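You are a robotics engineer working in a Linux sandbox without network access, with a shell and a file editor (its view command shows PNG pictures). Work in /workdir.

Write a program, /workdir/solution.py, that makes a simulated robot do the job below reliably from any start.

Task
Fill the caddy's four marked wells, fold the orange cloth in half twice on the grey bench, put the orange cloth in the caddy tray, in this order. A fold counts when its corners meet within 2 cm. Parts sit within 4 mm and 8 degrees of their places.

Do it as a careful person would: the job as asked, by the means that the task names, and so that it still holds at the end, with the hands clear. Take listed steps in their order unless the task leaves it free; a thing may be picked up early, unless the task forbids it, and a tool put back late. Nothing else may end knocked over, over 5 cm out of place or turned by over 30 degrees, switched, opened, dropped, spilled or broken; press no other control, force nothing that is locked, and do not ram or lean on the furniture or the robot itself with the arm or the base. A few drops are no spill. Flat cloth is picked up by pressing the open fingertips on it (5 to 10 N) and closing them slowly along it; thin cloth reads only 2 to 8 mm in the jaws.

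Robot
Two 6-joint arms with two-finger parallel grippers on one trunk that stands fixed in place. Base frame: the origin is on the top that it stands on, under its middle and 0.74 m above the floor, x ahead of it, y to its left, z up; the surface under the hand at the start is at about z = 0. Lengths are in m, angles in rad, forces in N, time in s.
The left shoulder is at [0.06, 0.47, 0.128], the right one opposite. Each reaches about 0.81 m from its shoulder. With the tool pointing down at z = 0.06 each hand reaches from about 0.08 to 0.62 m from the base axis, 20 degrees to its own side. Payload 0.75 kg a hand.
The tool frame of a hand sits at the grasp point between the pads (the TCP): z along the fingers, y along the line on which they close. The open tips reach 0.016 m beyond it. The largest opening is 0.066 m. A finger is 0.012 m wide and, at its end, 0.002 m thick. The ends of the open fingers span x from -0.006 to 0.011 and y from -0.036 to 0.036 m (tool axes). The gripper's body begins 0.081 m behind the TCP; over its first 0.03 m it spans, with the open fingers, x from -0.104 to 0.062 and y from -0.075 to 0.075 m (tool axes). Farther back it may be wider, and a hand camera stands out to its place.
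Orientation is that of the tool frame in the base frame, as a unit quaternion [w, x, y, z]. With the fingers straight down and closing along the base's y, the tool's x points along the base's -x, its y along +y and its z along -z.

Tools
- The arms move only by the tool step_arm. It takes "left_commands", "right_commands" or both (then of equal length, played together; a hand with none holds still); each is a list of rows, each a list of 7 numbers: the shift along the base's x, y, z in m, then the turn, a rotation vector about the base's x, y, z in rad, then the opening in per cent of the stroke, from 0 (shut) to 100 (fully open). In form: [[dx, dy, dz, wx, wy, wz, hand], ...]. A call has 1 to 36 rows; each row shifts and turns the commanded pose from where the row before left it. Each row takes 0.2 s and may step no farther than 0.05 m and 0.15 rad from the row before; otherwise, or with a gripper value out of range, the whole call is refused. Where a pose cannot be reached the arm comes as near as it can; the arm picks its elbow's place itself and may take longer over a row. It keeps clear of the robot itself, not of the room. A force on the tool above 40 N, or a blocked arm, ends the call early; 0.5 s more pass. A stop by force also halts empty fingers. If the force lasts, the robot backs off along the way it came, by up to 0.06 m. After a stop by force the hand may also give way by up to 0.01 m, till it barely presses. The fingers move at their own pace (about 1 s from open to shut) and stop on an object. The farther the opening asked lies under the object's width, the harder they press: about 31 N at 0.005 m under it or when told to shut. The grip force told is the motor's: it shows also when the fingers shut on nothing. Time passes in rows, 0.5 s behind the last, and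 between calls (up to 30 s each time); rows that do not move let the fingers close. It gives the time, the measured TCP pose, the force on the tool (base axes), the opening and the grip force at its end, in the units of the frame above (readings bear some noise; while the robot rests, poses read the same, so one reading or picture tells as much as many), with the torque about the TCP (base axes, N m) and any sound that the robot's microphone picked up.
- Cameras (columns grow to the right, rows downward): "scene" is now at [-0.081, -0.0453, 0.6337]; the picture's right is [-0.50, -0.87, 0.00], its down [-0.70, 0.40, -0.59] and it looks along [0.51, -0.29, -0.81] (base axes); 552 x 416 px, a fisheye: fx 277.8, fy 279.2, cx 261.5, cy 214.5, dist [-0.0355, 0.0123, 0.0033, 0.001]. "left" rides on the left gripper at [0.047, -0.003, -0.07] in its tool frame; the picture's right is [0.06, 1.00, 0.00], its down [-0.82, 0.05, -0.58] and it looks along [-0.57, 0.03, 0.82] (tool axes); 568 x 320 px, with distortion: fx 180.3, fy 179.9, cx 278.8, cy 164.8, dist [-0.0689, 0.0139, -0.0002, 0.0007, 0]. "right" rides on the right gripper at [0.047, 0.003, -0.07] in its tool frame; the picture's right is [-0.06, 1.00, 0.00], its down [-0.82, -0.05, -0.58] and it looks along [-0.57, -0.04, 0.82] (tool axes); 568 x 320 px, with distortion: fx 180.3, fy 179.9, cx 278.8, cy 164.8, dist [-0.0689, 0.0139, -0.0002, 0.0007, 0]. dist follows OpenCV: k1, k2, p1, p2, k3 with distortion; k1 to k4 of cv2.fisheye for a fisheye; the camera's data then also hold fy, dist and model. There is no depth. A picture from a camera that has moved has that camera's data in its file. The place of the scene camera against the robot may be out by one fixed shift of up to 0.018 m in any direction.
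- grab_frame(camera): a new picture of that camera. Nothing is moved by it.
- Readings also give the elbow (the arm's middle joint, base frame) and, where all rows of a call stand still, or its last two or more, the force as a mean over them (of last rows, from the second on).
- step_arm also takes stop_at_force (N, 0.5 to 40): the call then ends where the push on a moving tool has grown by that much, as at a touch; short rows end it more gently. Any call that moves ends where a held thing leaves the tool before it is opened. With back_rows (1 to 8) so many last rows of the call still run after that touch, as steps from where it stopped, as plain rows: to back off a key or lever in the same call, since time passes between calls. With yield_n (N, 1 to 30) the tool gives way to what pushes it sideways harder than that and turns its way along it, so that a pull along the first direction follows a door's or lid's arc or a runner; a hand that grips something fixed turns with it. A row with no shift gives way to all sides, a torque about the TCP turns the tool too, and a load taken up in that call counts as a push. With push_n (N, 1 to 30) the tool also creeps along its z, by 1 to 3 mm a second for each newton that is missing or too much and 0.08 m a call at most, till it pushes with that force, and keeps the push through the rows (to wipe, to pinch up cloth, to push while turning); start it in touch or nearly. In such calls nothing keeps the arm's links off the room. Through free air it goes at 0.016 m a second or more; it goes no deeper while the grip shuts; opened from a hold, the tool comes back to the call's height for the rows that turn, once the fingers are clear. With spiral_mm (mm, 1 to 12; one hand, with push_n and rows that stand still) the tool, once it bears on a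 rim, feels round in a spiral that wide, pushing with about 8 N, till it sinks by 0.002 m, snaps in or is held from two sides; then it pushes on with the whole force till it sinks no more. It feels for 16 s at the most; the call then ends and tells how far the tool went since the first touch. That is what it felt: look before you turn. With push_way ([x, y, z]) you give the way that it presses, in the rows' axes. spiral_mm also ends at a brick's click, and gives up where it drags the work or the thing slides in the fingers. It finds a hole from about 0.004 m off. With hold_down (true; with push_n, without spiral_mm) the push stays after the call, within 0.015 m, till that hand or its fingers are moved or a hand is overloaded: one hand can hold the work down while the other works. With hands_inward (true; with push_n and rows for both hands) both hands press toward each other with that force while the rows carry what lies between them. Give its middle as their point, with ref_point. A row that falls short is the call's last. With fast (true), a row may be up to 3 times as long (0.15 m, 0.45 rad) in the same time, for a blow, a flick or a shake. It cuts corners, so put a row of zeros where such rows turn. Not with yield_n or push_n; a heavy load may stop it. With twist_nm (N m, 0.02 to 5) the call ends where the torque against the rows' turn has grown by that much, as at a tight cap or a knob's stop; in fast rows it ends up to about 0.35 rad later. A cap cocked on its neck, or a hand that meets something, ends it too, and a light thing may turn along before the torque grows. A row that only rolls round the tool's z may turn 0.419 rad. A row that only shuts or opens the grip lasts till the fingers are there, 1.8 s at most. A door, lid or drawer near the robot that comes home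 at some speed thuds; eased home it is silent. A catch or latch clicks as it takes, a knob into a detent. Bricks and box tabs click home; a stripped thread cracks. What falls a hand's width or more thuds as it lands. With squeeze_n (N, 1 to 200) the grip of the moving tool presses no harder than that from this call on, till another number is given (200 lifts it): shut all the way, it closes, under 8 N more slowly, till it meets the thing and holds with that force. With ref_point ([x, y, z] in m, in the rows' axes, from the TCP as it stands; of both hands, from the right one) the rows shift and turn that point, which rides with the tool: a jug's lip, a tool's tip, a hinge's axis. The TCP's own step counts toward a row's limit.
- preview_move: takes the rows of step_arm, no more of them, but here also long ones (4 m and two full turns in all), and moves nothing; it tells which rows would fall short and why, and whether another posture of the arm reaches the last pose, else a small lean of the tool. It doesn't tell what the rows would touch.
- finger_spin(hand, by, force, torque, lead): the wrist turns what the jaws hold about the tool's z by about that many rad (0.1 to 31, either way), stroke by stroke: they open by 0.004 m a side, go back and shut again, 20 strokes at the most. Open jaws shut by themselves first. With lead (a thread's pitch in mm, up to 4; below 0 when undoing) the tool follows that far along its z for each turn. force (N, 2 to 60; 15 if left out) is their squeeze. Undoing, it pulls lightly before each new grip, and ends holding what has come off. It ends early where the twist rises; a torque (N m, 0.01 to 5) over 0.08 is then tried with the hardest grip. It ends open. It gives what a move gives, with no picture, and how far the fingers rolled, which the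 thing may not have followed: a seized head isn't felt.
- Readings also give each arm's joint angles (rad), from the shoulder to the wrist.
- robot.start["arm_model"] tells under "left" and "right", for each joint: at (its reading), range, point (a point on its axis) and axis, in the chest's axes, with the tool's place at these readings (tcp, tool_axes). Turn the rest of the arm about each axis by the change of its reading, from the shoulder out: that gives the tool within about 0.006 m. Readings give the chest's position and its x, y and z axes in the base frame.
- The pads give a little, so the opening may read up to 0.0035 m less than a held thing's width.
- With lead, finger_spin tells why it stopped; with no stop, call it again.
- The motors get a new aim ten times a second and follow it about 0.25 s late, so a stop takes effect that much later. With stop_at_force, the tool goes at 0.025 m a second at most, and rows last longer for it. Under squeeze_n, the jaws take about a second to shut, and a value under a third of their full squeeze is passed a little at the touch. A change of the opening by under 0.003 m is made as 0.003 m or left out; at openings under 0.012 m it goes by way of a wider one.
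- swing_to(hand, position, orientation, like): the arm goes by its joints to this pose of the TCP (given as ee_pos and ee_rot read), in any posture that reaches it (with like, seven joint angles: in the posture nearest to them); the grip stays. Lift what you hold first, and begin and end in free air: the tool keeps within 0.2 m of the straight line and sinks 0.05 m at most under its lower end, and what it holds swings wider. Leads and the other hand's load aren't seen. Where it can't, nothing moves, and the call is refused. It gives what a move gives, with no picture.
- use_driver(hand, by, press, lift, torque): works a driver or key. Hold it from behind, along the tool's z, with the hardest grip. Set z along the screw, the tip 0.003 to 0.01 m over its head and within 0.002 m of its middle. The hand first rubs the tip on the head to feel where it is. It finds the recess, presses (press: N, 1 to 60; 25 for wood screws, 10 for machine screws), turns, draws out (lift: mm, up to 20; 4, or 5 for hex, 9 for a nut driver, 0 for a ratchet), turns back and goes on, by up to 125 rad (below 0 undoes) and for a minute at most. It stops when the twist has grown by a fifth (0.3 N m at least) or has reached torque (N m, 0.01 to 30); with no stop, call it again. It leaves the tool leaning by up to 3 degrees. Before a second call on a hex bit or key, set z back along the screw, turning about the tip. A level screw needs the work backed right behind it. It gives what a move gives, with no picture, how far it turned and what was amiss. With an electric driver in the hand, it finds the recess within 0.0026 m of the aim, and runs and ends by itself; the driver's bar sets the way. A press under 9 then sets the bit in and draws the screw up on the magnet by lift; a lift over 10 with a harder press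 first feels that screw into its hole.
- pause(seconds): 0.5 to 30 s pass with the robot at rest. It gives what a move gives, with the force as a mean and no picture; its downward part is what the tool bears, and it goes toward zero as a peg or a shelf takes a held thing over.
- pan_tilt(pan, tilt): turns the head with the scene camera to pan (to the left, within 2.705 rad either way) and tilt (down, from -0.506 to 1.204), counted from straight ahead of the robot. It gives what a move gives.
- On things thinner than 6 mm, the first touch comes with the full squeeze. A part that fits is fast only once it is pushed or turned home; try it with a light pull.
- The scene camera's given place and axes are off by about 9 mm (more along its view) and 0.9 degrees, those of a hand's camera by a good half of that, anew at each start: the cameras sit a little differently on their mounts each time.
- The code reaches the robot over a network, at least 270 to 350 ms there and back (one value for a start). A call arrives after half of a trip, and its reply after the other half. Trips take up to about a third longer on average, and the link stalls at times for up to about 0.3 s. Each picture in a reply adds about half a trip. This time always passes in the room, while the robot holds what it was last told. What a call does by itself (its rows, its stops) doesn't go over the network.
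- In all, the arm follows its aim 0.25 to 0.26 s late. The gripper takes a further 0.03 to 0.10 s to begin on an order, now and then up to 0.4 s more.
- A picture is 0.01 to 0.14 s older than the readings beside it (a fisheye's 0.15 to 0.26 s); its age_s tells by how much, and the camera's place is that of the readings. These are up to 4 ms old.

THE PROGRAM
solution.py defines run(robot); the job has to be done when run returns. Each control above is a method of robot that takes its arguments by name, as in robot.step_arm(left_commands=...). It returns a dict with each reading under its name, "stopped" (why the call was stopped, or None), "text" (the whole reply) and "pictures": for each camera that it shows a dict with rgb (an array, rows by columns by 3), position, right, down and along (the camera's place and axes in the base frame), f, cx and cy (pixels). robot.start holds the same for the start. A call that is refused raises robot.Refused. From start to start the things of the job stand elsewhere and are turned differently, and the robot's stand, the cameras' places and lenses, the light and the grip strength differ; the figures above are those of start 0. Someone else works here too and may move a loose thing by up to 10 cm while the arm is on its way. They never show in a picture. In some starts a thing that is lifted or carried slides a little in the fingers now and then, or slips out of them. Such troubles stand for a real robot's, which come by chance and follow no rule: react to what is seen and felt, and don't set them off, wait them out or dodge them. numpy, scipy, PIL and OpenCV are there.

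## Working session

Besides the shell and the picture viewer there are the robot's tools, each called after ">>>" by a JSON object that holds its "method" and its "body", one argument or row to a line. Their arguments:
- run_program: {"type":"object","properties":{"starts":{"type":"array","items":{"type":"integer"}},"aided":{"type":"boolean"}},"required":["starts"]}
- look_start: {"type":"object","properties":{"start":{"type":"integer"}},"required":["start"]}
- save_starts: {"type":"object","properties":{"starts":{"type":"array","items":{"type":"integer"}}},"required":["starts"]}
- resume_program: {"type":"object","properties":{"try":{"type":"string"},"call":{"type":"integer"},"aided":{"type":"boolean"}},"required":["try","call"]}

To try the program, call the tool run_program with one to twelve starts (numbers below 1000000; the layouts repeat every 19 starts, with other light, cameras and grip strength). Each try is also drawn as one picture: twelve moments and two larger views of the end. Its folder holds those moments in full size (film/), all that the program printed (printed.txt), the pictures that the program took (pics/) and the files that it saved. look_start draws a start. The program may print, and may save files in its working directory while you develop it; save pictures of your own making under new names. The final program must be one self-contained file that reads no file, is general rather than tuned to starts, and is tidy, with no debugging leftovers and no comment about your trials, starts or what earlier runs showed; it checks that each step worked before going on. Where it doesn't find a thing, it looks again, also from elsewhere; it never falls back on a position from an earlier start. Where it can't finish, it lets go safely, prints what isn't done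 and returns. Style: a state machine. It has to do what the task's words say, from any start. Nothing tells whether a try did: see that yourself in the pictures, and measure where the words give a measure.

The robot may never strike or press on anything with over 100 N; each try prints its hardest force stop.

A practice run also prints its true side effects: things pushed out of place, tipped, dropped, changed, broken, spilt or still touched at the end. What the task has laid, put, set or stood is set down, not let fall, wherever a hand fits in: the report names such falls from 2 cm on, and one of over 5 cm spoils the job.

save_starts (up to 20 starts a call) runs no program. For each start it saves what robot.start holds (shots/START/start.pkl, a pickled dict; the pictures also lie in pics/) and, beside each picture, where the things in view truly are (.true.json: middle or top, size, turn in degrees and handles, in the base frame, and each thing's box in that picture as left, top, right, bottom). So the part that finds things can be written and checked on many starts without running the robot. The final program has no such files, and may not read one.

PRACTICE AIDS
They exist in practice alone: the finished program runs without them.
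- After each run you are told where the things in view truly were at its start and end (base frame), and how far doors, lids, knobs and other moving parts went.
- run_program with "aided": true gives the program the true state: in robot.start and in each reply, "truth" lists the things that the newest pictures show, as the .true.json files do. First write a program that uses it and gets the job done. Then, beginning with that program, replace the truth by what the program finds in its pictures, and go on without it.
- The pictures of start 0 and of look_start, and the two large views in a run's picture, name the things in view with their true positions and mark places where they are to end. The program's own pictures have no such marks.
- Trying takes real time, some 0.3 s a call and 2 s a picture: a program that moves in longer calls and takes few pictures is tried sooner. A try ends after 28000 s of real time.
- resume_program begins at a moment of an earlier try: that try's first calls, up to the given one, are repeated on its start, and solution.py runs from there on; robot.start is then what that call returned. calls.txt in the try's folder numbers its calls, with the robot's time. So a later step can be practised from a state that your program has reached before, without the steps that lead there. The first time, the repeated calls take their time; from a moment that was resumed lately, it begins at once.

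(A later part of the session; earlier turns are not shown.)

```bash
cd /workdir; wc -l dev/*.py; cat dev/p9_fold.py
```

```text
    28 dev/e1.py
    33 dev/e2.py
   116 dev/lib0.py
   232 dev/p1_base.py
   349 dev/p2_vision.py
   232 dev/p3_arms.py
    68 dev/p4_parts.py
   208 dev/p5_cloth.py
    46 dev/p7_dbg.py
   443 dev/p8_job.py
   641 dev/p9_fold.py
    30 dev/x_air.py
    53 dev/x_c.py
    42 dev/x_cr.py
    67 dev/x_d.py
    15 dev/x_drop.py
    65 dev/x_edge.py
    54 dev/x_fast.py
    87 dev/x_flip.py
   223 dev/x_fold.py
    36 dev/x_iron.py
    26 dev/x_lay.py
    38 dev/x_lev.py
    61 dev/x_mid.py
    48 dev/x_mid2.py
    48 dev/x_one.py
    42 dev/x_one2.py
    46 dev/x_one3.py
    31 dev/x_p2.py
    63 dev/x_pinch.py
    56 dev/x_rel.py
     9 dev/x_res.py
   112 dev/x_scoop.py
    47 dev/x_two.py
  3695 total
# ---------------------------------------------------------------- the cloth's part of the job

AHEAD, LEFT = way(0.0), way(np.pi / 2)
NEAR, MIDDLE, FAR = 0.15, 0.365, 0.62       # along the lane in which the cloth is worked
# Ways of the fingertips that hold the cloth, as distance from the lane's middle toward the robot and height:
# to hang it up, to lay its lower half down, and to lay all of it down.
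HANG = ((0.175, 0.31), (0.175, 0.29))
TRAIL = ((0.175, 0.27), (0.115, 0.24), (0.025, 0.215), (-0.075, 0.125), (-0.115, 0.11), (-0.075, 0.105))
SPREAD = ((-0.175, 0.31), (-0.175, 0.27), (-0.075, 0.22), (0.06, 0.07))
STOW = ((-0.12, 0.065), (-0.02, 0.075), (0.037, 0.05), (0.037, 0.014))     # the same from the tray's middle
CLOSING = np.linspace(JAWS, 0.0, 9)[1:]     # the openings of a pinch, row by row
CLOTH_TRIES = 30
LAYER = 0.001                               # the cloth's thickness under a fingertip

FLIP = ((0.03, 0.055), (0.0, 0.095), (0.07, 0.105))     # the same from the pinch, to raise half of the strip
# The last of the way, with the fingers' pitch; its slope sets where the crease forms.
LANDING = ((-0.06, 0.065, 0.15), (-0.025, 0.035, 0.3), (0.0, 0.016, PITCH))
GATHER = 0.004                              # how far a pinch draws a corner in
UNROLL = (0.017, 0.023)                     # how far the pinched edge of each fold unrolls from the fingertips
ASIDE = (-0.001, 0.003)                     # how far to the left of its place the top layer of each fold is held
VEER = 0.1                                  # how far the strip's stiff spine turns it as it is raised
PIN = 0.12                                  # with the jaws that slanted, only the inner fingertip presses on the cloth
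CRIMP = 0.021                               # how far the jaws close to turn a curled edge down
SPINE_BITE = 0.04                           # the width of the folded cloth that is gathered to carry it

Hold = namedtuple("Hold", "origin along span")      # both hands hold an edge across a track
Lead = namedtuple("Lead", "edge goal facing depth")     # to bring the edge of a folded cloth to a goal, facing a way


class Job(Wells):

    def __init__(self, robot):
        super().__init__(robot)
        self.tilts = {hand: [] for hand in HANDS}
        self.drift = np.zeros(3)        # where the hands find the cloth against where the scene camera has it
        self.lane = None
        self.outline = self.plans = self.lead = self.hold = self.insets = self.targets = None
        self.way_back = None            # the state that lays the held cloth down again after a setback
        self.creases = []               # for each fold made, the way that its crease faces
        self.drags = []                 # from where to where corners have been dragged since the cloth was lifted

    # ------------------------------------------------------------ seeing the cloth

    def see_cloth(self):
        """Takes the cloth's outline from the scene camera, and finds the strip of bench that has most room for it."""
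        view = self.overview()
        self.map_clutter(view, but_cloth=True)
        view.free = ~np.any([part.cover(view, pose, 0.01) for part, pose in self.parts.items()], 0)
        view.origin = view.origin + self.drift
        self.outline = Outline(view, np.array([0.36, 0.12, 0.0]), 0.36, 0.002)
        show(self.outline, self.outline.corners(), name="s")  #D
        self.clutter[:, :2] += self.drift[:2]
        self.correct_caddy()
        obstacles = self.obstacles()
        beside = obstacles[(obstacles[:, 0] > 0.15) & (obstacles[:, 0] < 0.54)]
        ys = np.arange(0.0, 0.17, 0.005)
        room = (np.abs(beside[:, 1] - ys[:, None]) - beside[:, 2]).min(1)
        self.lane = ys[np.argmax(np.minimum(room, 0.2) - 0.01 * ys)]
        log("lane", self.lane, room.max(), self.drift)  #D

    def see_corner(self, hand, corner, reach):
        """The corner as a hand's camera shows it, within reach of where it was expected."""
        outline = Outline(self.arms.look(hand), corner.tip, 0.11, 0.001)
        found = outline.corners(0.035) if corner.score > VAGUE else [
            corner._replace(tip=point) for point in outline.points[outline.seen]]
        found = [c for c in found if np.linalg.norm(c.tip - corner.tip) < reach and c.inward @ corner.inward > 0.7]
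        show(outline, found[:3], [corner.tip], "h")  #D
        if not found:
            raise Setback("the cloth's corner is not where it was")
        return max(found, key=lambda c: c.score - np.linalg.norm(c.tip - corner.tip) / reach)

    def sight(self, plans):
        """Looks at each hand's corner from two heights. How the corner seems to shift tells how the hand truly leans."""
        arms, sighted = self.arms, {}
        self.reach_for({hand: (pinch_at(plan)[0] + 0.1 * plan.axes[:, 2] / plan.axes[2, 2], plan.axes)
                        for hand, plan in plans.items()}, STROKE)
        far = {hand: plan._replace(corner=self.see_corner(hand, plan.corner, 0.05)) for hand, plan in plans.items()}
        heights = {hand: arms.pose[hand][0][2] for hand in plans}
        arms.move({hand: [(pinch_at(plan)[0] + 0.025 * UP, plan.axes)] for hand, plan in far.items()}, 0.025, 1.0)
        for hand, (cost, before, axes) in far.items():
            try:
                corner = self.see_corner(hand, before, 0.02)
            except Setback:
                corner = self.see_corner(hand, before._replace(score=VAGUE), 0.015)
            slope = (before.tip - corner.tip) / (heights[hand] - arms.pose[hand][0][2])
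            across = axes[:, 1] @ turn(outward(hand, corner.tip) * UP)
            if min(before.score, corner.score) > 0.4 and np.linalg.norm(slope) < 0.15:
                self.tilts[hand].append((across, slope @ axes[:, 1]))
            tilt = self.tilt(hand, corner.tip, axes)
            log("corner", hand, round(before.score, 2), round(corner.score, 2), corner.tip, "off", (1000 * (corner.tip - plans[hand].corner.tip)).round(), "vis %.1f used %.1f" % (np.degrees(slope @ axes[:, 1]), np.degrees(tilt @ axes[:, 1])), "true", near_truth(corner.tip))  #D
            corner = corner._replace(tip=corner.tip - 0.025 * tilt)
            sighted[hand] = Pinch(cost, corner, turn(np.cross(tilt, UP)) @ axes)
        self.drift += 0.5 * np.mean([sighted[hand].corner.tip - plans[hand].corner.tip for hand in plans], 0)
        return sighted

    def tilt(self, hand, point, axes):
        """How a hand truly leans along the line of its jaws, from its sightings; later ones count more."""
        rows = np.array([np.r_[across[:2], slope] for across, slope in self.tilts[hand]]).reshape(-1, 3)
        rows = np.vstack([rows * 0.7 ** np.arange(len(rows))[::-1, None], 0.15 * np.eye(2, 3)])
        across = axes[:, 1] @ turn(outward(hand, point) * UP)
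        return np.linalg.lstsq(rows[:, :2], rows[:, 2], rcond=None)[0] @ across[:2] * axes[:, 1]

    def see_targets(self, reach):
        """Finds the corners of the lower half anew by their edges; tells whether those in full view are square."""
        along, offsets, square = self.aim_fold().along, [], True
        across = left_of(along)
        for hand, side in zip(HANDS, (1, -1)):
            target, view = self.targets[hand], self.arms.look(hand)
            tip = self.arms.point(hand, TIP)
            view.origin = view.origin - tip[2] * level(self.tilt(hand, tip, self.arms.pose[hand][1]))
            outline = Outline(view, target, 0.11, 0.001)
            offsets.append([outline.beyond(target, along, side * across, reach),
                            side * outline.beyond(target, side * across, along, reach)])
            found = target + offsets[-1] @ np.array([along, across])
            scores = [corner.score for corner in outline.corners(0.035) if np.linalg.norm(corner.tip - found) < 0.03]
            square &= np.isnan(found).any() or max(scores, default=0.0) > 0.1
            show(outline, outline.corners(0.035), [target, np.nan_to_num(found)], "h"); log("EDGES", hand, (1000 * np.array(offsets[-1])).round(), np.round(scores, 2))  #D
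        offsets = np.nan_to_num(np.where(np.isnan(offsets), offsets[::-1], offsets))
        self.targets = {hand: self.targets[hand] + offset @ [along, across] for hand, offset in zip(HANDS, offsets)}
        log("LOWER", int(square), [(c, near_truth(c)) for c in self.targets.values()])  #D
        return square

    # ------------------------------------------------------------ handling the cloth

    def reach_for(self, goals, opening):
        """Takes each hand, its jaws that far open, to a pose over whatever stands between."""
        paths = {}
        for hand, goal in goals.items():
            self.arms.opening[hand] = opening
            poses = route(hand, self.arms.pose[hand], goal, hand_points(STROKE), self.obstacles())
            paths[hand] = poses + poses[-1:] * (4 - len(poses))
        self.arms.move(paths, 0.045)

    def slide(self, paths, force):
        """Presses the fingertips on the cloth at each path's first pose and draws it along through the others."""
        arms = self.arms
        arms.move({hand: [(poses[0][0] + 0.009 * UP, poses[0][1])] for hand, poses in paths.items()}, 0.02, 1.0)
        arms.touch(paths, force)
        arms.move({hand: [(level(point, arms.aim[hand][0][2]), axes) for point, axes in poses[1:]]
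                   for hand, poses in paths.items()}, 0.015, 0.0, push_n=force, push_way=[0, 0, -1])
        arms.aim.update({hand: arms.pose[hand] for hand in paths})
        arms.shift({hand: 0.08 * UP for hand in paths}, 0.03)

    def open_out(self, outs, opening):
        """Opens fingers that rest on the cloth. The inner fingertip stays and pins all layers, the outer one moves out."""
        arms, turns = self.arms, {}
        T("pressed"); log("  tips", [arms.point(h, TIP) for h in HANDS], [round(arms.pose[h][1][2, 1] * np.sign(arms.pose[h][1][:, 1] @ o), 3) for h, o in outs.items()])  #D
        ramp = np.r_[0.0, 0.0, np.linspace(0.012, opening, 8)]
        for hand, out in outs.items():
            jaws = arms.pose[hand][1][:, 1]
            lack = np.clip(PIN - jaws[2] * np.sign(jaws @ out), -0.1, 0.1)
            turns[hand] = np.outer(np.arange(len(ramp)) == 0, lack * np.cross(out, UP))
        arms.press({hand: np.maximum(ramp, arms.opening[hand]) for hand in outs}, 5, turns=turns,
                   shifts={hand: np.outer(np.diff(ramp, prepend=0.0) / 2, out) for hand, out in outs.items()})
        T("opened"); log("  tips", [arms.point(h, TIP) for h in HANDS], [round(arms.pose[h][1][2, 1] * np.sign(arms.pose[h][1][:, 1] @ o), 3) for h, o in outs.items()])  #D

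    def iron(self, hold):
        """Strokes the kinks that the pinches have left out over the cloth's edge, and presses that edge flat."""
        arms, (middle, out, span), twice = self.arms, hold, len(self.creases) == 2
        back, wider = (0.027, 0.016) if twice else (0.022, 0.02)
        poses = abreast(middle - back * out, out, span + wider, -PIN)
        arms.opening.update({hand: 0.004 for hand in HANDS})
        arms.move({hand: [(tcp + height * UP, axes) for height in (0.05, 0.05, 0.05, 0.012)]
                   for hand, (tcp, axes) in poses.items()}, 0.02, 1.0)
        arms.touch(HANDS, 5)
        self.open_out({hand: out for hand in HANDS}, 0.046 if twice else 0.048)
        arms.press({hand: [arms.opening[hand]] * 4 for hand in HANDS}, 5,
                   turns={hand: np.outer([1, 1, 0, 0], (0.06 if twice else 0.11) * np.cross(UP, out)) for hand in HANDS})
        T("tamped"); log("  tips", [arms.point(h, TIP) for h in HANDS])  #D
        if twice:
            arms.shift({"right": 0.06 * UP}, 0.03)
            self.crimp("left", out)
        arms.shift({hand: 0.06 * UP for hand in HANDS[:2 - twice]}, 0.03)
        T("ironed"); [snap(arms.look(h), "w") for h in HANDS if V.get("snap")]  #D

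    def crimp(self, hand, out):
        """Bends the cloth between the open fingertips into a ridge, which turns its curled edge down."""
        arms = self.arms
        arms.level_jaws([hand], 6)
        T("levelled"); log("  tips", [arms.point(h, TIP) for h in HANDS])  #D
        ramp = np.linspace(arms.opening[hand], arms.opening[hand] - CRIMP, 5)[1:]
        arms.press({hand: ramp}, 6, shifts={hand: np.tile(-CRIMP / 8 * out, (4, 1))})
        T("crimped"); log("  tips", [arms.point(h, TIP) for h in HANDS], arms.gap(hand)); snap(arms.look(hand), "w")  #D

    def pinch(self, poses, sweeps, layers):
        """Gathers an edge of so many layers. The inner fingertip pins it, and the outer one sweeps in along the bench."""
        arms = self.arms
        goals = {hand: tcp + 0.007 * UP for hand, (tcp, _) in poses.items()}
        arms.opening.update({hand: JAWS for hand in poses})
        arms.move({hand: [(goals[hand], axes)] for hand, (_, axes) in poses.items()}, 0.01, 1.0)
        arms.settle(goals, np.zeros(3), np.array([0.003, 0.003, 0.006]))
        arms.touch(poses, 7)
        arms.level_jaws(poses, 7)
        for hand in poses: log("touch", hand, (1000 * (arms.pose[hand][0] - poses[hand][0]) @ poses[hand][1]).round(1))  #D
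        dips = np.diff(LAYER * layers / np.maximum(np.r_[JAWS, CLOSING - 0.008], 0.014))
        for _ in range(4):
            rest = CLOSING < max(0.004, min(map(arms.gap, poses)) - 0.003)
            try:
                arms.press({hand: CLOSING[rest] for hand in poses}, 7,
                           shifts={hand: JAWS / 2 / len(CLOSING) * sweep for hand, sweep in sweeps.items()},
                           turns={hand: np.outer(dips[rest], np.cross(sweep, UP)) for hand, sweep in sweeps.items()})
                break
            except Setback:
                pass
        arms.grip({hand: 0.0 for hand in poses}, 2)
        for hand in poses: log("closed", hand, (1000 * (arms.pose[hand][0] - poses[hand][0]) @ poses[hand][1]).round(1), arms.gap(hand))  #D

    def pinch_edge(self, layers):
        """Pinches both ends of the planned edge and peels it off the bench; gives the pinches and their spots."""
        arms, plans = self.arms, self.sight(self.plans)
        T("before")  #D
        self.pinch({hand: pinch_at(plan) for hand, plan in plans.items()},
                   {hand: sweep_of(plan) for hand, plan in plans.items()}, layers)
        spots = {hand: level(arms.point(hand, TIP)) for hand in HANDS}
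< truncated lines 250-409 >
..."left", TIP) - origin) @ along, 0.2), SPREAD[0]], 0.035, rest=6)
        self.carry_edge(hold, SPREAD[1:], 0.02)
        self.lay_edge(Hold(origin + 0.135 * along, along, span), LANDING[1:])
        return self.survey_cloth

    # ------------------------------------------------------------ folding

    def guess_targets(self, along, width):
        """Expects the corners of the lower half that far apart, half a side from the fingertips along a direction."""
        middle = level(np.mean([self.arms.point(hand, TIP) for hand in HANDS], 0)) + SIDE / 2 * along
        self.targets = {hand: middle + side * width / 2 * left_of(along) for hand, side in zip(HANDS, (1, -1))}

    def lay_half(self):
        """Lays the hanging cloth's lower half on the bench, and looks whether its corners have come to lie flat."""
        self.carry_edge(self.hold, HANG, 0.035, rest=6)
        self.check_hold(HANDS)
        T("hang")  #D
        self.carry_edge(self.hold, TRAIL, 0.02)
        T("short"); log("  tips", [self.arms.point(h, TIP) for h in HANDS])  #D
        self.check_hold(HANDS)
        self.guess_targets(self.hold.along, SIDE)
        self.see_targets(0.06)
        if self.near_targets(LANDING[0], 0.045) or self.tries["curl"]:
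            return self.close_fold
        self.tries["curl"] += 1
        return self.spread_cloth

    def aim_fold(self):
        """The hold at whose origin the fingertips have to let go for the held corners to meet the lower ones.

        The strip may trail askew from the hands; these then have to arrive as their own mirror image."""
        (origin, along, span), (left, right) = self.hold, self.targets.values()
        if self.creases:
            along = way(np.clip(2 * bearing((left + right) / 2 - origin) - bearing(along), -0.27, 0.27))
        else:
            along = unit(np.cross(right - left, UP))
        across = left_of(along)
        by_left = left - (self.insets["left"] + span / 2) * across
        by_right = right + (self.insets["right"] + span / 2) * across
        middle = by_left if self.creases else (by_left + by_right) / 2
        log("AIM", (1000 * middle).round(), round(np.degrees(bearing(along))))  #D
        return Hold(middle + ASIDE[len(self.creases)] * across - UNROLL[len(self.creases)] * along, along, span)

    def near_targets(self, station, reach):
        """Brings the held edge to a station on its way down, and looks at the lower half again, as it may slide."""
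        distance, height, pitch = station
        self.carry_edge(self.aim_fold(), [(distance + 0.004 * len(self.creases), height, pitch)], 0.012, trust=1.0)
        T("high"); log("  tips", [self.arms.point(h, TIP) for h in HANDS])  #D
        self.check_hold(HANDS)
        return self.see_targets(reach)

    def close_fold(self):
        """Lays the held corners on those of the lower half."""
        self.near_targets(LANDING[1], 0.03)
        hold = self.aim_fold()
        self.creases.append(-hold.along)
        self.lay_edge(hold, LANDING[-1:])
        T("FOLD%d" % len(self.creases)); [snap(self.arms.look(h), "w") for h in HANDS]  #D
        if V.get("stop") == len(self.creases): return None  #D
        return self.survey_cloth

    def lift_strip(self):
        """Takes the strip up by both corners of its near end, with both layers."""
        end = self.lead.edge
        along, poses = -end.out, abreast(end.middle, -end.out, END_SPAN)
        self.plans = {hand: Pinch(0.0, corner, poses[hand][1]) for hand, corner in zip(HANDS, (end.left, end.right))}
        plans, left, right = self.pinch_edge(2)
        self.hold, self.way_back = Hold((left + right) / 2, along, np.linalg.norm(left - right)), self.lay_strip
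        self.carry_edge(self.hold, [(0.035, 0.045)], 0.02)
        T("up")  #D
        self.check_hold(HANDS)
        self.check_bare(plans["left"].corner)
        return self.raise_strip

    def lay_strip(self):
        """Takes the strip's end back down."""
        origin, along, span = self.hold
        self.lay_edge(Hold(origin - 0.01 * along, -along, span), [(-0.04, 0.05), (0.0, 0.016)])
        return self.survey_cloth

    def raise_strip(self):
        """Draws the strip toward the robot, raises its held half, and looks for its other end."""
        origin, along, span = self.hold
        self.hold = Hold(origin + (NEAR - origin[0]) * along, along, span)
        self.carry_edge(self.hold, FLIP, 0.02)
        T("over"); log("  tips", [self.arms.point(h, TIP) for h in HANDS])  #D
        self.guess_targets(turn(VEER * UP) @ along, SIDE / 2 + 0.005)
        self.see_targets(0.05)
        self.near_targets(LANDING[0], 0.045)
        return self.close_fold

    # ------------------------------------------------------------ moving the folded cloth

    def course(self):
        """The places of the folded cloth's middle and the ways that its leading edge faces, from here to the goal."""
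        edge, goal, facing_there, depth = self.lead
        angle, shares = np.clip(wrap(bearing(facing_there) - bearing(edge.out)), -1.9, 1.9), np.linspace(0, 1, 7)
        begin, end = edge.middle - depth / 2 * edge.out, goal - depth / 2 * facing_there
        log("TURN", round(np.degrees(angle)), begin, end)  #D
        self.creases = [turn(angle * UP) @ crease for crease in self.creases]
        return begin + np.outer(shares ** 1.5, end - begin), np.array([turn(s * angle * UP) @ edge.out for s in shares])

    def press_path(self, hand, spots, outs):
        """The cost and poses of the best way for a hand to press on these spots, its jaws along these directions."""
        obstacles, options = self.obstacles(), []
        for flip, lean in product((np.pi / 2, -np.pi / 2), (0.0, 0.3, -0.3, 0.55, -0.55)):
            poses, costs = [], []
            for spot, out in zip(spots, outs):
                axes = tool_axes(bearing(out) + flip, lean)
                axes = turn(np.cross(self.tilt(hand, spot, axes), UP)) @ axes
                leant = within_reach(hand, spot - axes @ TIP, axes, 0.575)[1]
                poses.append((spot - leant @ TIP, leant))
                costs.append(min(room_cost(hand, *poses[-1], obstacles), 20) + 10 * np.linalg.norm(turn_between(axes, leant)))
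            wraps = np.abs(np.diff([spin_of(hand, pose) for pose in poses])).max() > 3
            options.append((max(costs) + np.mean(costs) + 2 * lean ** 2 + 50 * wraps, poses))
        return min(options, key=first)

    def press_pair(self, middles, outs, halves):
        """The cost and paths of the best way for both hands to press that far to either side of these spots."""
        ends, options = halves[:, None] * outs, []
        for side in (1, -1):
            left = self.press_path("left", middles + side * ends, outs)
            right = self.press_path("right", middles - side * ends, outs)
            crossed = (side * outs[:, 1]).min() < -0.45 or not all(map(apart, left[1], right[1]))
            options.append((left[0] + right[0] + 50 * crossed, {"left": left[1], "right": right[1]}))
        log("  costs", [round(o[0], 1) for o in options])  #D
        return min(options, key=first)

    def shove(self, paths, opening, force):
        self.reach_for({hand: (poses[0][0] + 0.06 * UP, poses[0][1]) for hand, poses in paths.items()}, opening)
        self.slide(paths, force)

    def turn_strip(self):
        """Presses on the strip near both ends, and slides and turns it as a whole, keeping it taut."""
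        middles, outs = self.course()
        self.shove(self.press_pair(middles, outs, np.linspace(0.092, 0.096, len(outs)))[1], 0.004, 6)
        return self.survey_cloth

    def turn_square(self):
        """Presses the open fingers on the middle of the folded cloth, and slides and turns it as a whole."""
        spots, outs = self.course()
        cost, poses, hand = min(((*self.press_path(hand, spots, outs), hand) for hand in HANDS), key=first)
        log("  cost", hand, round(cost, 1))  #D
        self.shove({hand: poses}, STROKE, 8)
        return self.survey_cloth

    def spine_pose(self, point, out):
        """The right hand's pose with the fingertips at a point and the jaws about along a direction, clear of the parts."""
        obstacles, options = self.obstacles(), []
        for skew, lean in product((0.0, 0.2, 0.4), (0.0, 0.15, 0.3, 0.45, 0.6)):
            axes = tool_axes(bearing(out) + np.pi / 2 + skew, lean)
            axes = within_reach("right", point - axes @ TIP, axes, 0.57)[1]
            cost = min(room_cost("right", point - axes @ TIP, axes, obstacles[obstacles[:, 3] > 0.03]), 20)
            options.append((cost + 2 * lean ** 2 + 10 * skew ** 2 + 100 * axes[2, 1] ** 2, axes))
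        cost, axes = min(options, key=first)
        log("  spine", round(cost, 1), round(np.degrees(lean_of(axes))), round(np.degrees(axes[2, 1])))  #D
        return point - axes @ TIP, axes

    def see_spine(self, hand, edge):
        """How far beyond an edge of the scene camera's outline the hand's camera has it. A part may hide it."""
        with suppress(Setback):
            outline = Outline(self.arms.look(hand), edge.middle, 0.16, 0.001)
            show(outline, outline.corners(), [edge.middle], "h")  #D
            offsets = outline.points[outline.seen] - edge.middle
            spine = offsets[(np.abs(np.cross(edge.out, offsets)[:, 2]) < 0.03) & (np.abs(offsets @ edge.out) < 0.05)]
            if len(spine) >= 10:
                return np.median(spine @ edge.out)
        if self.tries["spine"] == 1:
            raise Setback("the folded cloth is not where it was")
        return 0.0

    def take_square(self):
        """Pinches the folded cloth by the middle of its spine. A thick roll in the jaws is the upper half alone."""
        arms, hand, edge = self.arms, "right", self.lead.edge
        bite = SPINE_BITE + 0.012 * min(self.tries["spine"], 1)
        self.tries["spine"] += 1
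        tcp, axes = self.spine_pose(edge.middle, edge.out)
        self.reach_for({hand: (tcp + 0.08 * axes[:, 2] / axes[2, 2], axes)}, STROKE)
        spot = edge.middle + (self.see_spine(hand, edge) + JAWS / 2 - bite) * edge.out
        axes = turn(np.cross(self.tilt(hand, spot, axes), UP)) @ axes
        T("before")  #D
        self.pinch({hand: (spot - axes @ TIP, axes)}, {hand: -edge.out}, 4)
        arms.shift({hand: 0.03 * UP}, 0.015)
        T("pinched"); snap(arms.look(hand), "w")  #D
        self.check_hold([hand])
        if arms.gap(hand) > 0.0065 and self.tries["spine"] < 3:
            raise Setback("the lower half of the cloth has stayed behind")
        return self.stow_cloth

    def stow_cloth(self):
        """Draws the cloth over the tray's wall and sets it down beyond the middle, so that its tail comes in too."""
        arms, hand, pull = self.arms, "right", self.lead.facing
        tray = level(self.caddy.at(Caddy.TRAY))
        log("CARRY", tray, pull)  #D
        for distance, height in STOW:
            arms.move({hand: [self.spine_pose(tray + distance * pull + height * UP, pull)]}, 0.012, 1.0)
            T("carry")  #D
        arms.work_jaws({hand: [0.01, 0.018, 0.026]}, {hand: np.tile(0.004 * pull, (3, 1))})
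        arms.shift({hand: 0.12 * UP}, 0.03)
        T("STOWED")  #D
        return self.check_tray

    def check_tray(self):
        """From above, a cloth that lies in the tray has the caddy all round it. Any other is slid farther in."""
        arms, hand, tray = self.arms, "right", level(self.caddy.at(Caddy.TRAY))
        self.tries["tray"] += 1
        self.reach_for({hand: (tray + 0.17 * UP - 0.07 * AHEAD, tool_axes(0.0))}, STROKE)
        view = arms.look(hand)
        view.free &= ~np.any([part.cover(view, pose, 0.012) for part, pose in self.parts.items()], 0)
        outline = Outline(view, tray, 0.2, 0.001)
        snap(view, "w")  #D
        plan = outline.plan
        teal = plan.lay(view, view.mask("teal")) * plan.fill(self.caddy.outline(margin=0.04)) > 0.5
        rim = np.float32(hull(plan.points[teal] if teal.sum() > 2000 else self.caddy.outline()))
        outside = outline.points[[cv2.pointPolygonTest(rim, point[:2], True) < -0.012 for point in outline.points]]
        log("TRAY", len(outside), outline.seen.mean().round(2), round(outline.area / SIDE ** 2, 2), outline.middle - tray, truth("caddy tray"), truth() and truth()["centre"]); T("END")  #D
        self.stowed = len(outside) < 4 and np.linalg.norm(outline.middle - tray) < 0.05
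        if np.linalg.norm(outline.middle - tray) > 0.1:
            self.tries["tray"] = 0
            return self.survey_cloth
        if self.stowed or self.tries["tray"] > 2:
            return self.survey
        inward = unit(outline.middle - outside.mean(0)) if len(outside) else unit(tray - outline.middle)
        spots = [outline.middle + distance * inward + 0.006 * UP for distance in (0.01, 0.03)]
        self.shove({hand: [self.spine_pose(spot, self.lead.facing) for spot in spots]}, 0.02, 4)
        return self.check_tray

    # ------------------------------------------------------------ setbacks

    def free_cloth(self):
        """Lays down whatever of the cloth is still held, and lets go."""
        arms, way_back, self.way_back = self.arms, self.way_back, None
        if way_back:
            return way_back
        shut = [hand for hand in HANDS if arms.opening[hand] == 0]
        if shut:
            arms.move({hand: [(level(arms.pose[hand][0], 0.04), arms.pose[hand][1])] for hand in shut}, 0.02)
            arms.grip({hand: 0.03 for hand in shut}, 3)
        arms.shift({hand: 0.06 * UP for hand in HANDS}, 0.03)
        return self.check_tray if self.tries["tray"] else self.survey_cloth

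    def report(self):
        """Prints what is left undone."""
        undone = [f"the {part.name} is not in its well" for part in PARTS if part not in self.seated]
        undone += ["the cloth is not folded twice"] * (len(self.creases) < 2)
        undone += ["the cloth is not in the tray"] * (not self.stowed)
        print("Not done: " + "; ".join(undone) if undone else "Done.")

    def run(self, state=None):
        state = state or self.survey
        began = time.time()  #D
        while state and self.tries["setback"] < SETBACKS + 5:
            if time.time() - began > V.get("cap", 2300) and state == self.survey_cloth: break  #D
            log("== STATE", state.__name__, self.arms.reply["t"], self.move and self.move.part.name)  #D
            try:
                state = state()
            except (Setback, self.arms.robot.Refused) as setback:
                log("SETBACK", setback)  #D
                self.tries["setback"] += 1
                state = self.free_cloth if self.tries["cloth"] and self.held is None else self.recover
        T("LAST")  #D
        self.report()


def run(robot):
    robot = Spy(robot)  #D
    V["k"] = min(V.get("ks", [(0, 0)]), key=lambda e: np.abs(np.r_[robot.start["left_ee_pos"], robot.start["right_ee_pos"]] - e[0]).sum())[1]  #D
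    Job(robot).run()
```

```bash
cd /workdir; sed -n 245,412p dev/p9_fold.py
```

```text
        self.arms.move({hand: [pose[hand] for pose in poses] for hand in HANDS}, step, **options)

    def let_go(self, outs):
        """Opens each pinch and draws the fingers back; the outer one unrolls the cloth's edge as it goes."""
        arms, self.way_back = self.arms, None
        jaws = {hand: arms.aim[hand][1][:, 1] * np.sign(arms.aim[hand][1][:, 1] @ out) for hand, out in outs.items()}
        arms.work_jaws({hand: [0.012, 0.024, 0.036] for hand in outs},
                       {hand: np.tile(-0.002 * jaws[hand], (3, 1)) for hand in outs})
        T("parted")  #D
        arms.shift({hand: 0.05 * np.cross(jaws[hand], np.cross(UP, out)) for hand, out in outs.items()}, 0.02)
        T("free"); [snap(self.arms.look(h), "w") for h in HANDS if V.get("snap")]  #D

    def lay_edge(self, hold, stations):
        """Brings the held edge down to a track's origin through these stations, lets it go and lays it flat."""
        arms = self.arms
        try:
            self.carry_edge(hold, stations, 0.01, trust=1.0)
        except Setback:
            self.carry_edge(hold, stations[-1:], 0.01, trust=1.0)
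        with suppress(Setback):
            goals = {hand: tcp + axes @ TIP for hand, (tcp, axes) in arms.aim.items()}
            arms.settle(goals, TIP, np.array([0.003, 0.003, 0.004]), 2)
        T("down"); log("  tips", [self.arms.point(h, TIP) for h in HANDS], [self.arms.gap(h) for h in HANDS])  #D
        self.let_go({hand: hold.along for hand in HANDS})
        self.iron(hold)

    # ------------------------------------------------------------ deciding what the cloth needs

    def survey_cloth(self):
        self.tries["cloth"] += 1
        self.see_cloth()
        log("AREA", round(self.outline.area / SIDE ** 2, 2), len(self.creases), [(round(s.flaw), round(1000 * s.span)) for s in self.outline.sides()], [(round(float(e.flaw), 1), round(np.degrees(bearing(e.out)))) for e in self.outline.hems(9)[:2]]); T("survey")  #D
        while self.creases and not self.outline.is_folded(len(self.creases)):
            log("UNDONE")  #D
            self.creases.pop()
        if self.tries["cloth"] > CLOTH_TRIES or self.tries["setback"] >= SETBACKS:
            return None
        return (self.judge_open, self.judge_strip, self.judge_square)[len(self.creases)]

    def judge_open(self):
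        """A cloth that shows a whole side is taken up by it. Any other is dragged, or lifted by a part of a side."""
        if self.outline.area > 0.88 * SIDE ** 2 and self.tries["smooth"] < 2:
            return self.smooth_cloth
        dragged = len(self.drags) >= (1 if self.tries["lift"] else 3)
        for edge in self.outline.hems() + (self.outline.stretches()[:3] if dragged else []):
            self.plans = pinch_pair(edge, self.obstacles())
            if self.plans:
                log("PAIR", round(edge.flaw, 1), round(1000 * edge.span), round(np.degrees(bearing(edge.out))), [(round(p.cost, 1), round(np.degrees(bearing(facing(p.axes)))), round(np.degrees(lean_of(p.axes)))) for p in self.plans.values()])  #D
                return self.lift_cloth
        return self.drag_cloth

    def judge_strip(self):
        """The strip is folded away from the robot, with the first crease on the right."""
        end = max(self.outline.sides(), key=lambda side: side.out @ np.cross(self.creases[0], UP))
        along, obstacles = -end.out, self.obstacles()
        goals = np.array([[0.21, self.lane + y, 0.0] for y in np.arange(-0.04, 0.06, 0.01)])
        costs = np.minimum([flip_cost(goal, AHEAD, obstacles) for goal in goals], 15)
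        self.lead = Lead(end, goals[gaussian_filter1d(costs, 1.5, mode="nearest").argmin()], -AHEAD, SIDE)
        log("ENDCOST", flip_cost(end.middle, along, obstacles), end.middle, along, self.lead.goal, costs.min())  #D
        ready = along[0] > 0.95 and flip_cost(end.middle, along, obstacles) < costs.min() + 5
        return self.lift_strip if ready else self.turn_strip

    def judge_square(self):
        """The folded cloth is brought up beside the tray, with its spine, the first crease, ahead."""
        edge = max(self.outline.sides(), key=lambda side: side.out @ self.creases[0])
        pull = way(self.caddy.yaw) * -np.sign(self.caddy.axes[1, 0])
        self.lead = Lead(edge, level(self.caddy.at(Caddy.TRAY)) - 0.17 * pull, pull, SIDE / 2)
        ready = edge.out @ pull > 0.95 and np.linalg.norm(edge.middle - self.lead.goal) < 0.04
        return self.take_square if ready else self.turn_square

    # ------------------------------------------------------------ opening the cloth

    def drag_cloth(self):
        """Drags a corner along the bench to an end of the lane, which draws the cloth open."""
        arms, hand, middle, options = self.arms, "left", self.outline.middle, []
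        ends = [corner.tip for hem in self.outline.hems() for corner in (hem.left, hem.right)]
        for corner, far in product(self.outline.corners(), (False, True)):
            goal = np.array([FAR, self.lane, 0.0] if far else [NEAR, min(self.lane, 0.06), 0.0])
            gain = np.linalg.norm(goal - middle) - np.linalg.norm(corner.tip - middle)
            out = unit(corner.tip - middle) @ unit(goal - middle)
            useful = not self.drags if far else any(np.allclose(corner.tip, end) for end in ends)
            repeats = sum(np.linalg.norm(np.r_[corner.tip, goal] - drag) < 0.05 for drag in self.drags)
            cost = 2 * (1 - out) ** 2 - 5 * corner.score - 50 * min(gain, 0.15) - 4 * useful + 4 * repeats
            cost += 20 * (np.linalg.norm(goal - corner.tip) < (0.18 if far else 0.05))
            options.append((cost, corner, goal))
        _, corner, goal = min(options, key=first)
        self.drags.append(np.r_[corner.tip, goal])
        log("DRAG", round(corner.score, 2), corner.tip, goal)  #D
        plan = Pinch(0.0, corner, tool_axes(outward(hand, corner.tip)))
        with suppress(Setback):
            plan = self.sight({hand: plan})[hand]
        spot = plan.corner.tip + 0.018 * plan.corner.inward - plan.axes @ TIP
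        arms.opening[hand] = 0.004
        arms.move({hand: [(spot + 0.05 * UP, plan.axes)]}, 0.02, 1.0, rest=4)
        self.slide({hand: [(spot, plan.axes), (goal, plan.axes)]}, 5)
        return self.survey_cloth

    def smooth_cloth(self):
        """Presses on the open cloth at both ends of its shorter diagonal and draws that taut, to take out its pleats."""
        self.tries["smooth"] += 1
        start, end = self.outline.shorter_diagonal()
        halves = np.linalg.norm(end - start) / 2 - np.array([0.05, 0.035, 0.02])
        cost, paths = self.press_pair(np.tile((start + end) / 2, (3, 1)), np.tile(unit(end - start), (3, 1)), halves)
        log("SMOOTH", round(cost, 1), start, end, near_truth(start), near_truth(end))  #D
        if cost > 25:
            return self.judge_open
        self.shove(paths, 0.004, 7)
        T("smoothed")  #D
        return self.survey_cloth

    def lift_cloth(self):
        """Takes the open cloth up by an edge and draws that taut. Only a whole side of a flat cloth will do for the fold."""
        self.tries["lift"] += 1
        self.tries["smooth"], self.drags = 0, []
        plans, left, right = self.pinch_edge(1)
        span, most = np.linalg.norm(left - right), SIDE - sum(self.insets.values()) - 0.003
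        score = min(plan.corner.score for plan in plans.values())
        ripples = 0.0 if score <= VAGUE or span < most - 0.06 else 0.03 if score > 0.3 else 0.012
        self.hold = Hold(level([MIDDLE, self.lane]), -AHEAD, min(span + ripples, most))
        self.way_back = self.spread_cloth
        place = (left + right) / 2 + 0.06 * sweep_of(plans["left"])
        self.carry_edge(self.hold, [(np.clip(MIDDLE - place[0], -0.12, 0.12), 0.18)], 0.025)
        whole = ripples and span + ripples > most - 0.004 * self.tries["lift"]
        flat = self.outline.area > (0.95 - 0.04 * self.tries["lift"]) * SIDE ** 2
        return self.lay_half if whole and flat else self.spread_cloth

    def spread_cloth(self):
        """Lays all of the hanging cloth down again."""
        origin, along, span = hold = self.hold
        self.carry_edge(hold, [((self.arms.point("left", TIP) - origin) @ along, 0.2), SPREAD[0]], 0.035, rest=6)
        self.carry_edge(hold, SPREAD[1:], 0.02)
        self.lay_edge(Hold(origin + 0.135 * along, along, span), LANDING[1:])
        return self.survey_cloth

    # ------------------------------------------------------------ folding

    def guess_targets(self, along, width):
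        """Expects the corners of the lower half that far apart, half a side from the fingertips along a direction."""
        middle = level(np.mean([self.arms.point(hand, TIP) for hand in HANDS], 0)) + SIDE / 2 * along
        self.targets = {hand: middle + side * width / 2 * left_of(along) for hand, side in zip(HANDS, (1, -1))}

    def lay_half(self):
        """Lays the hanging cloth's lower half on the bench, and looks whether its corners have come to lie flat."""
        self.carry_edge(self.hold, HANG, 0.035, rest=6)
        self.check_hold(HANDS)
        T("hang")  #D
        self.carry_edge(self.hold, TRAIL, 0.02)
        T("short"); log("  tips", [self.arms.point(h, TIP) for h in HANDS])  #D
        self.check_hold(HANDS)
        self.guess_targets(self.hold.along, SIDE)
        self.see_targets(0.06)
        if self.near_targets(LANDING[0], 0.045) or self.tries["curl"]:
            return self.close_fold
        self.tries["curl"] += 1
        return self.spread_cloth

    def aim_fold(self):
        """The hold at whose origin the fingertips have to let go for the held corners to meet the lower ones.

        The strip may trail askew from the hands; these then have to arrive as their own mirror image."""
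        (origin, along, span), (left, right) = self.hold, self.targets.values()
        if self.creases:
            along = way(np.clip(2 * bearing((left + right) / 2 - origin) - bearing(along), -0.27, 0.27))
        else:
            along = unit(np.cross(right - left, UP))
        across = left_of(along)
        by_left = left - (self.insets["left"] + span / 2) * across
        by_right = right + (self.insets["right"] + span / 2) * across
```

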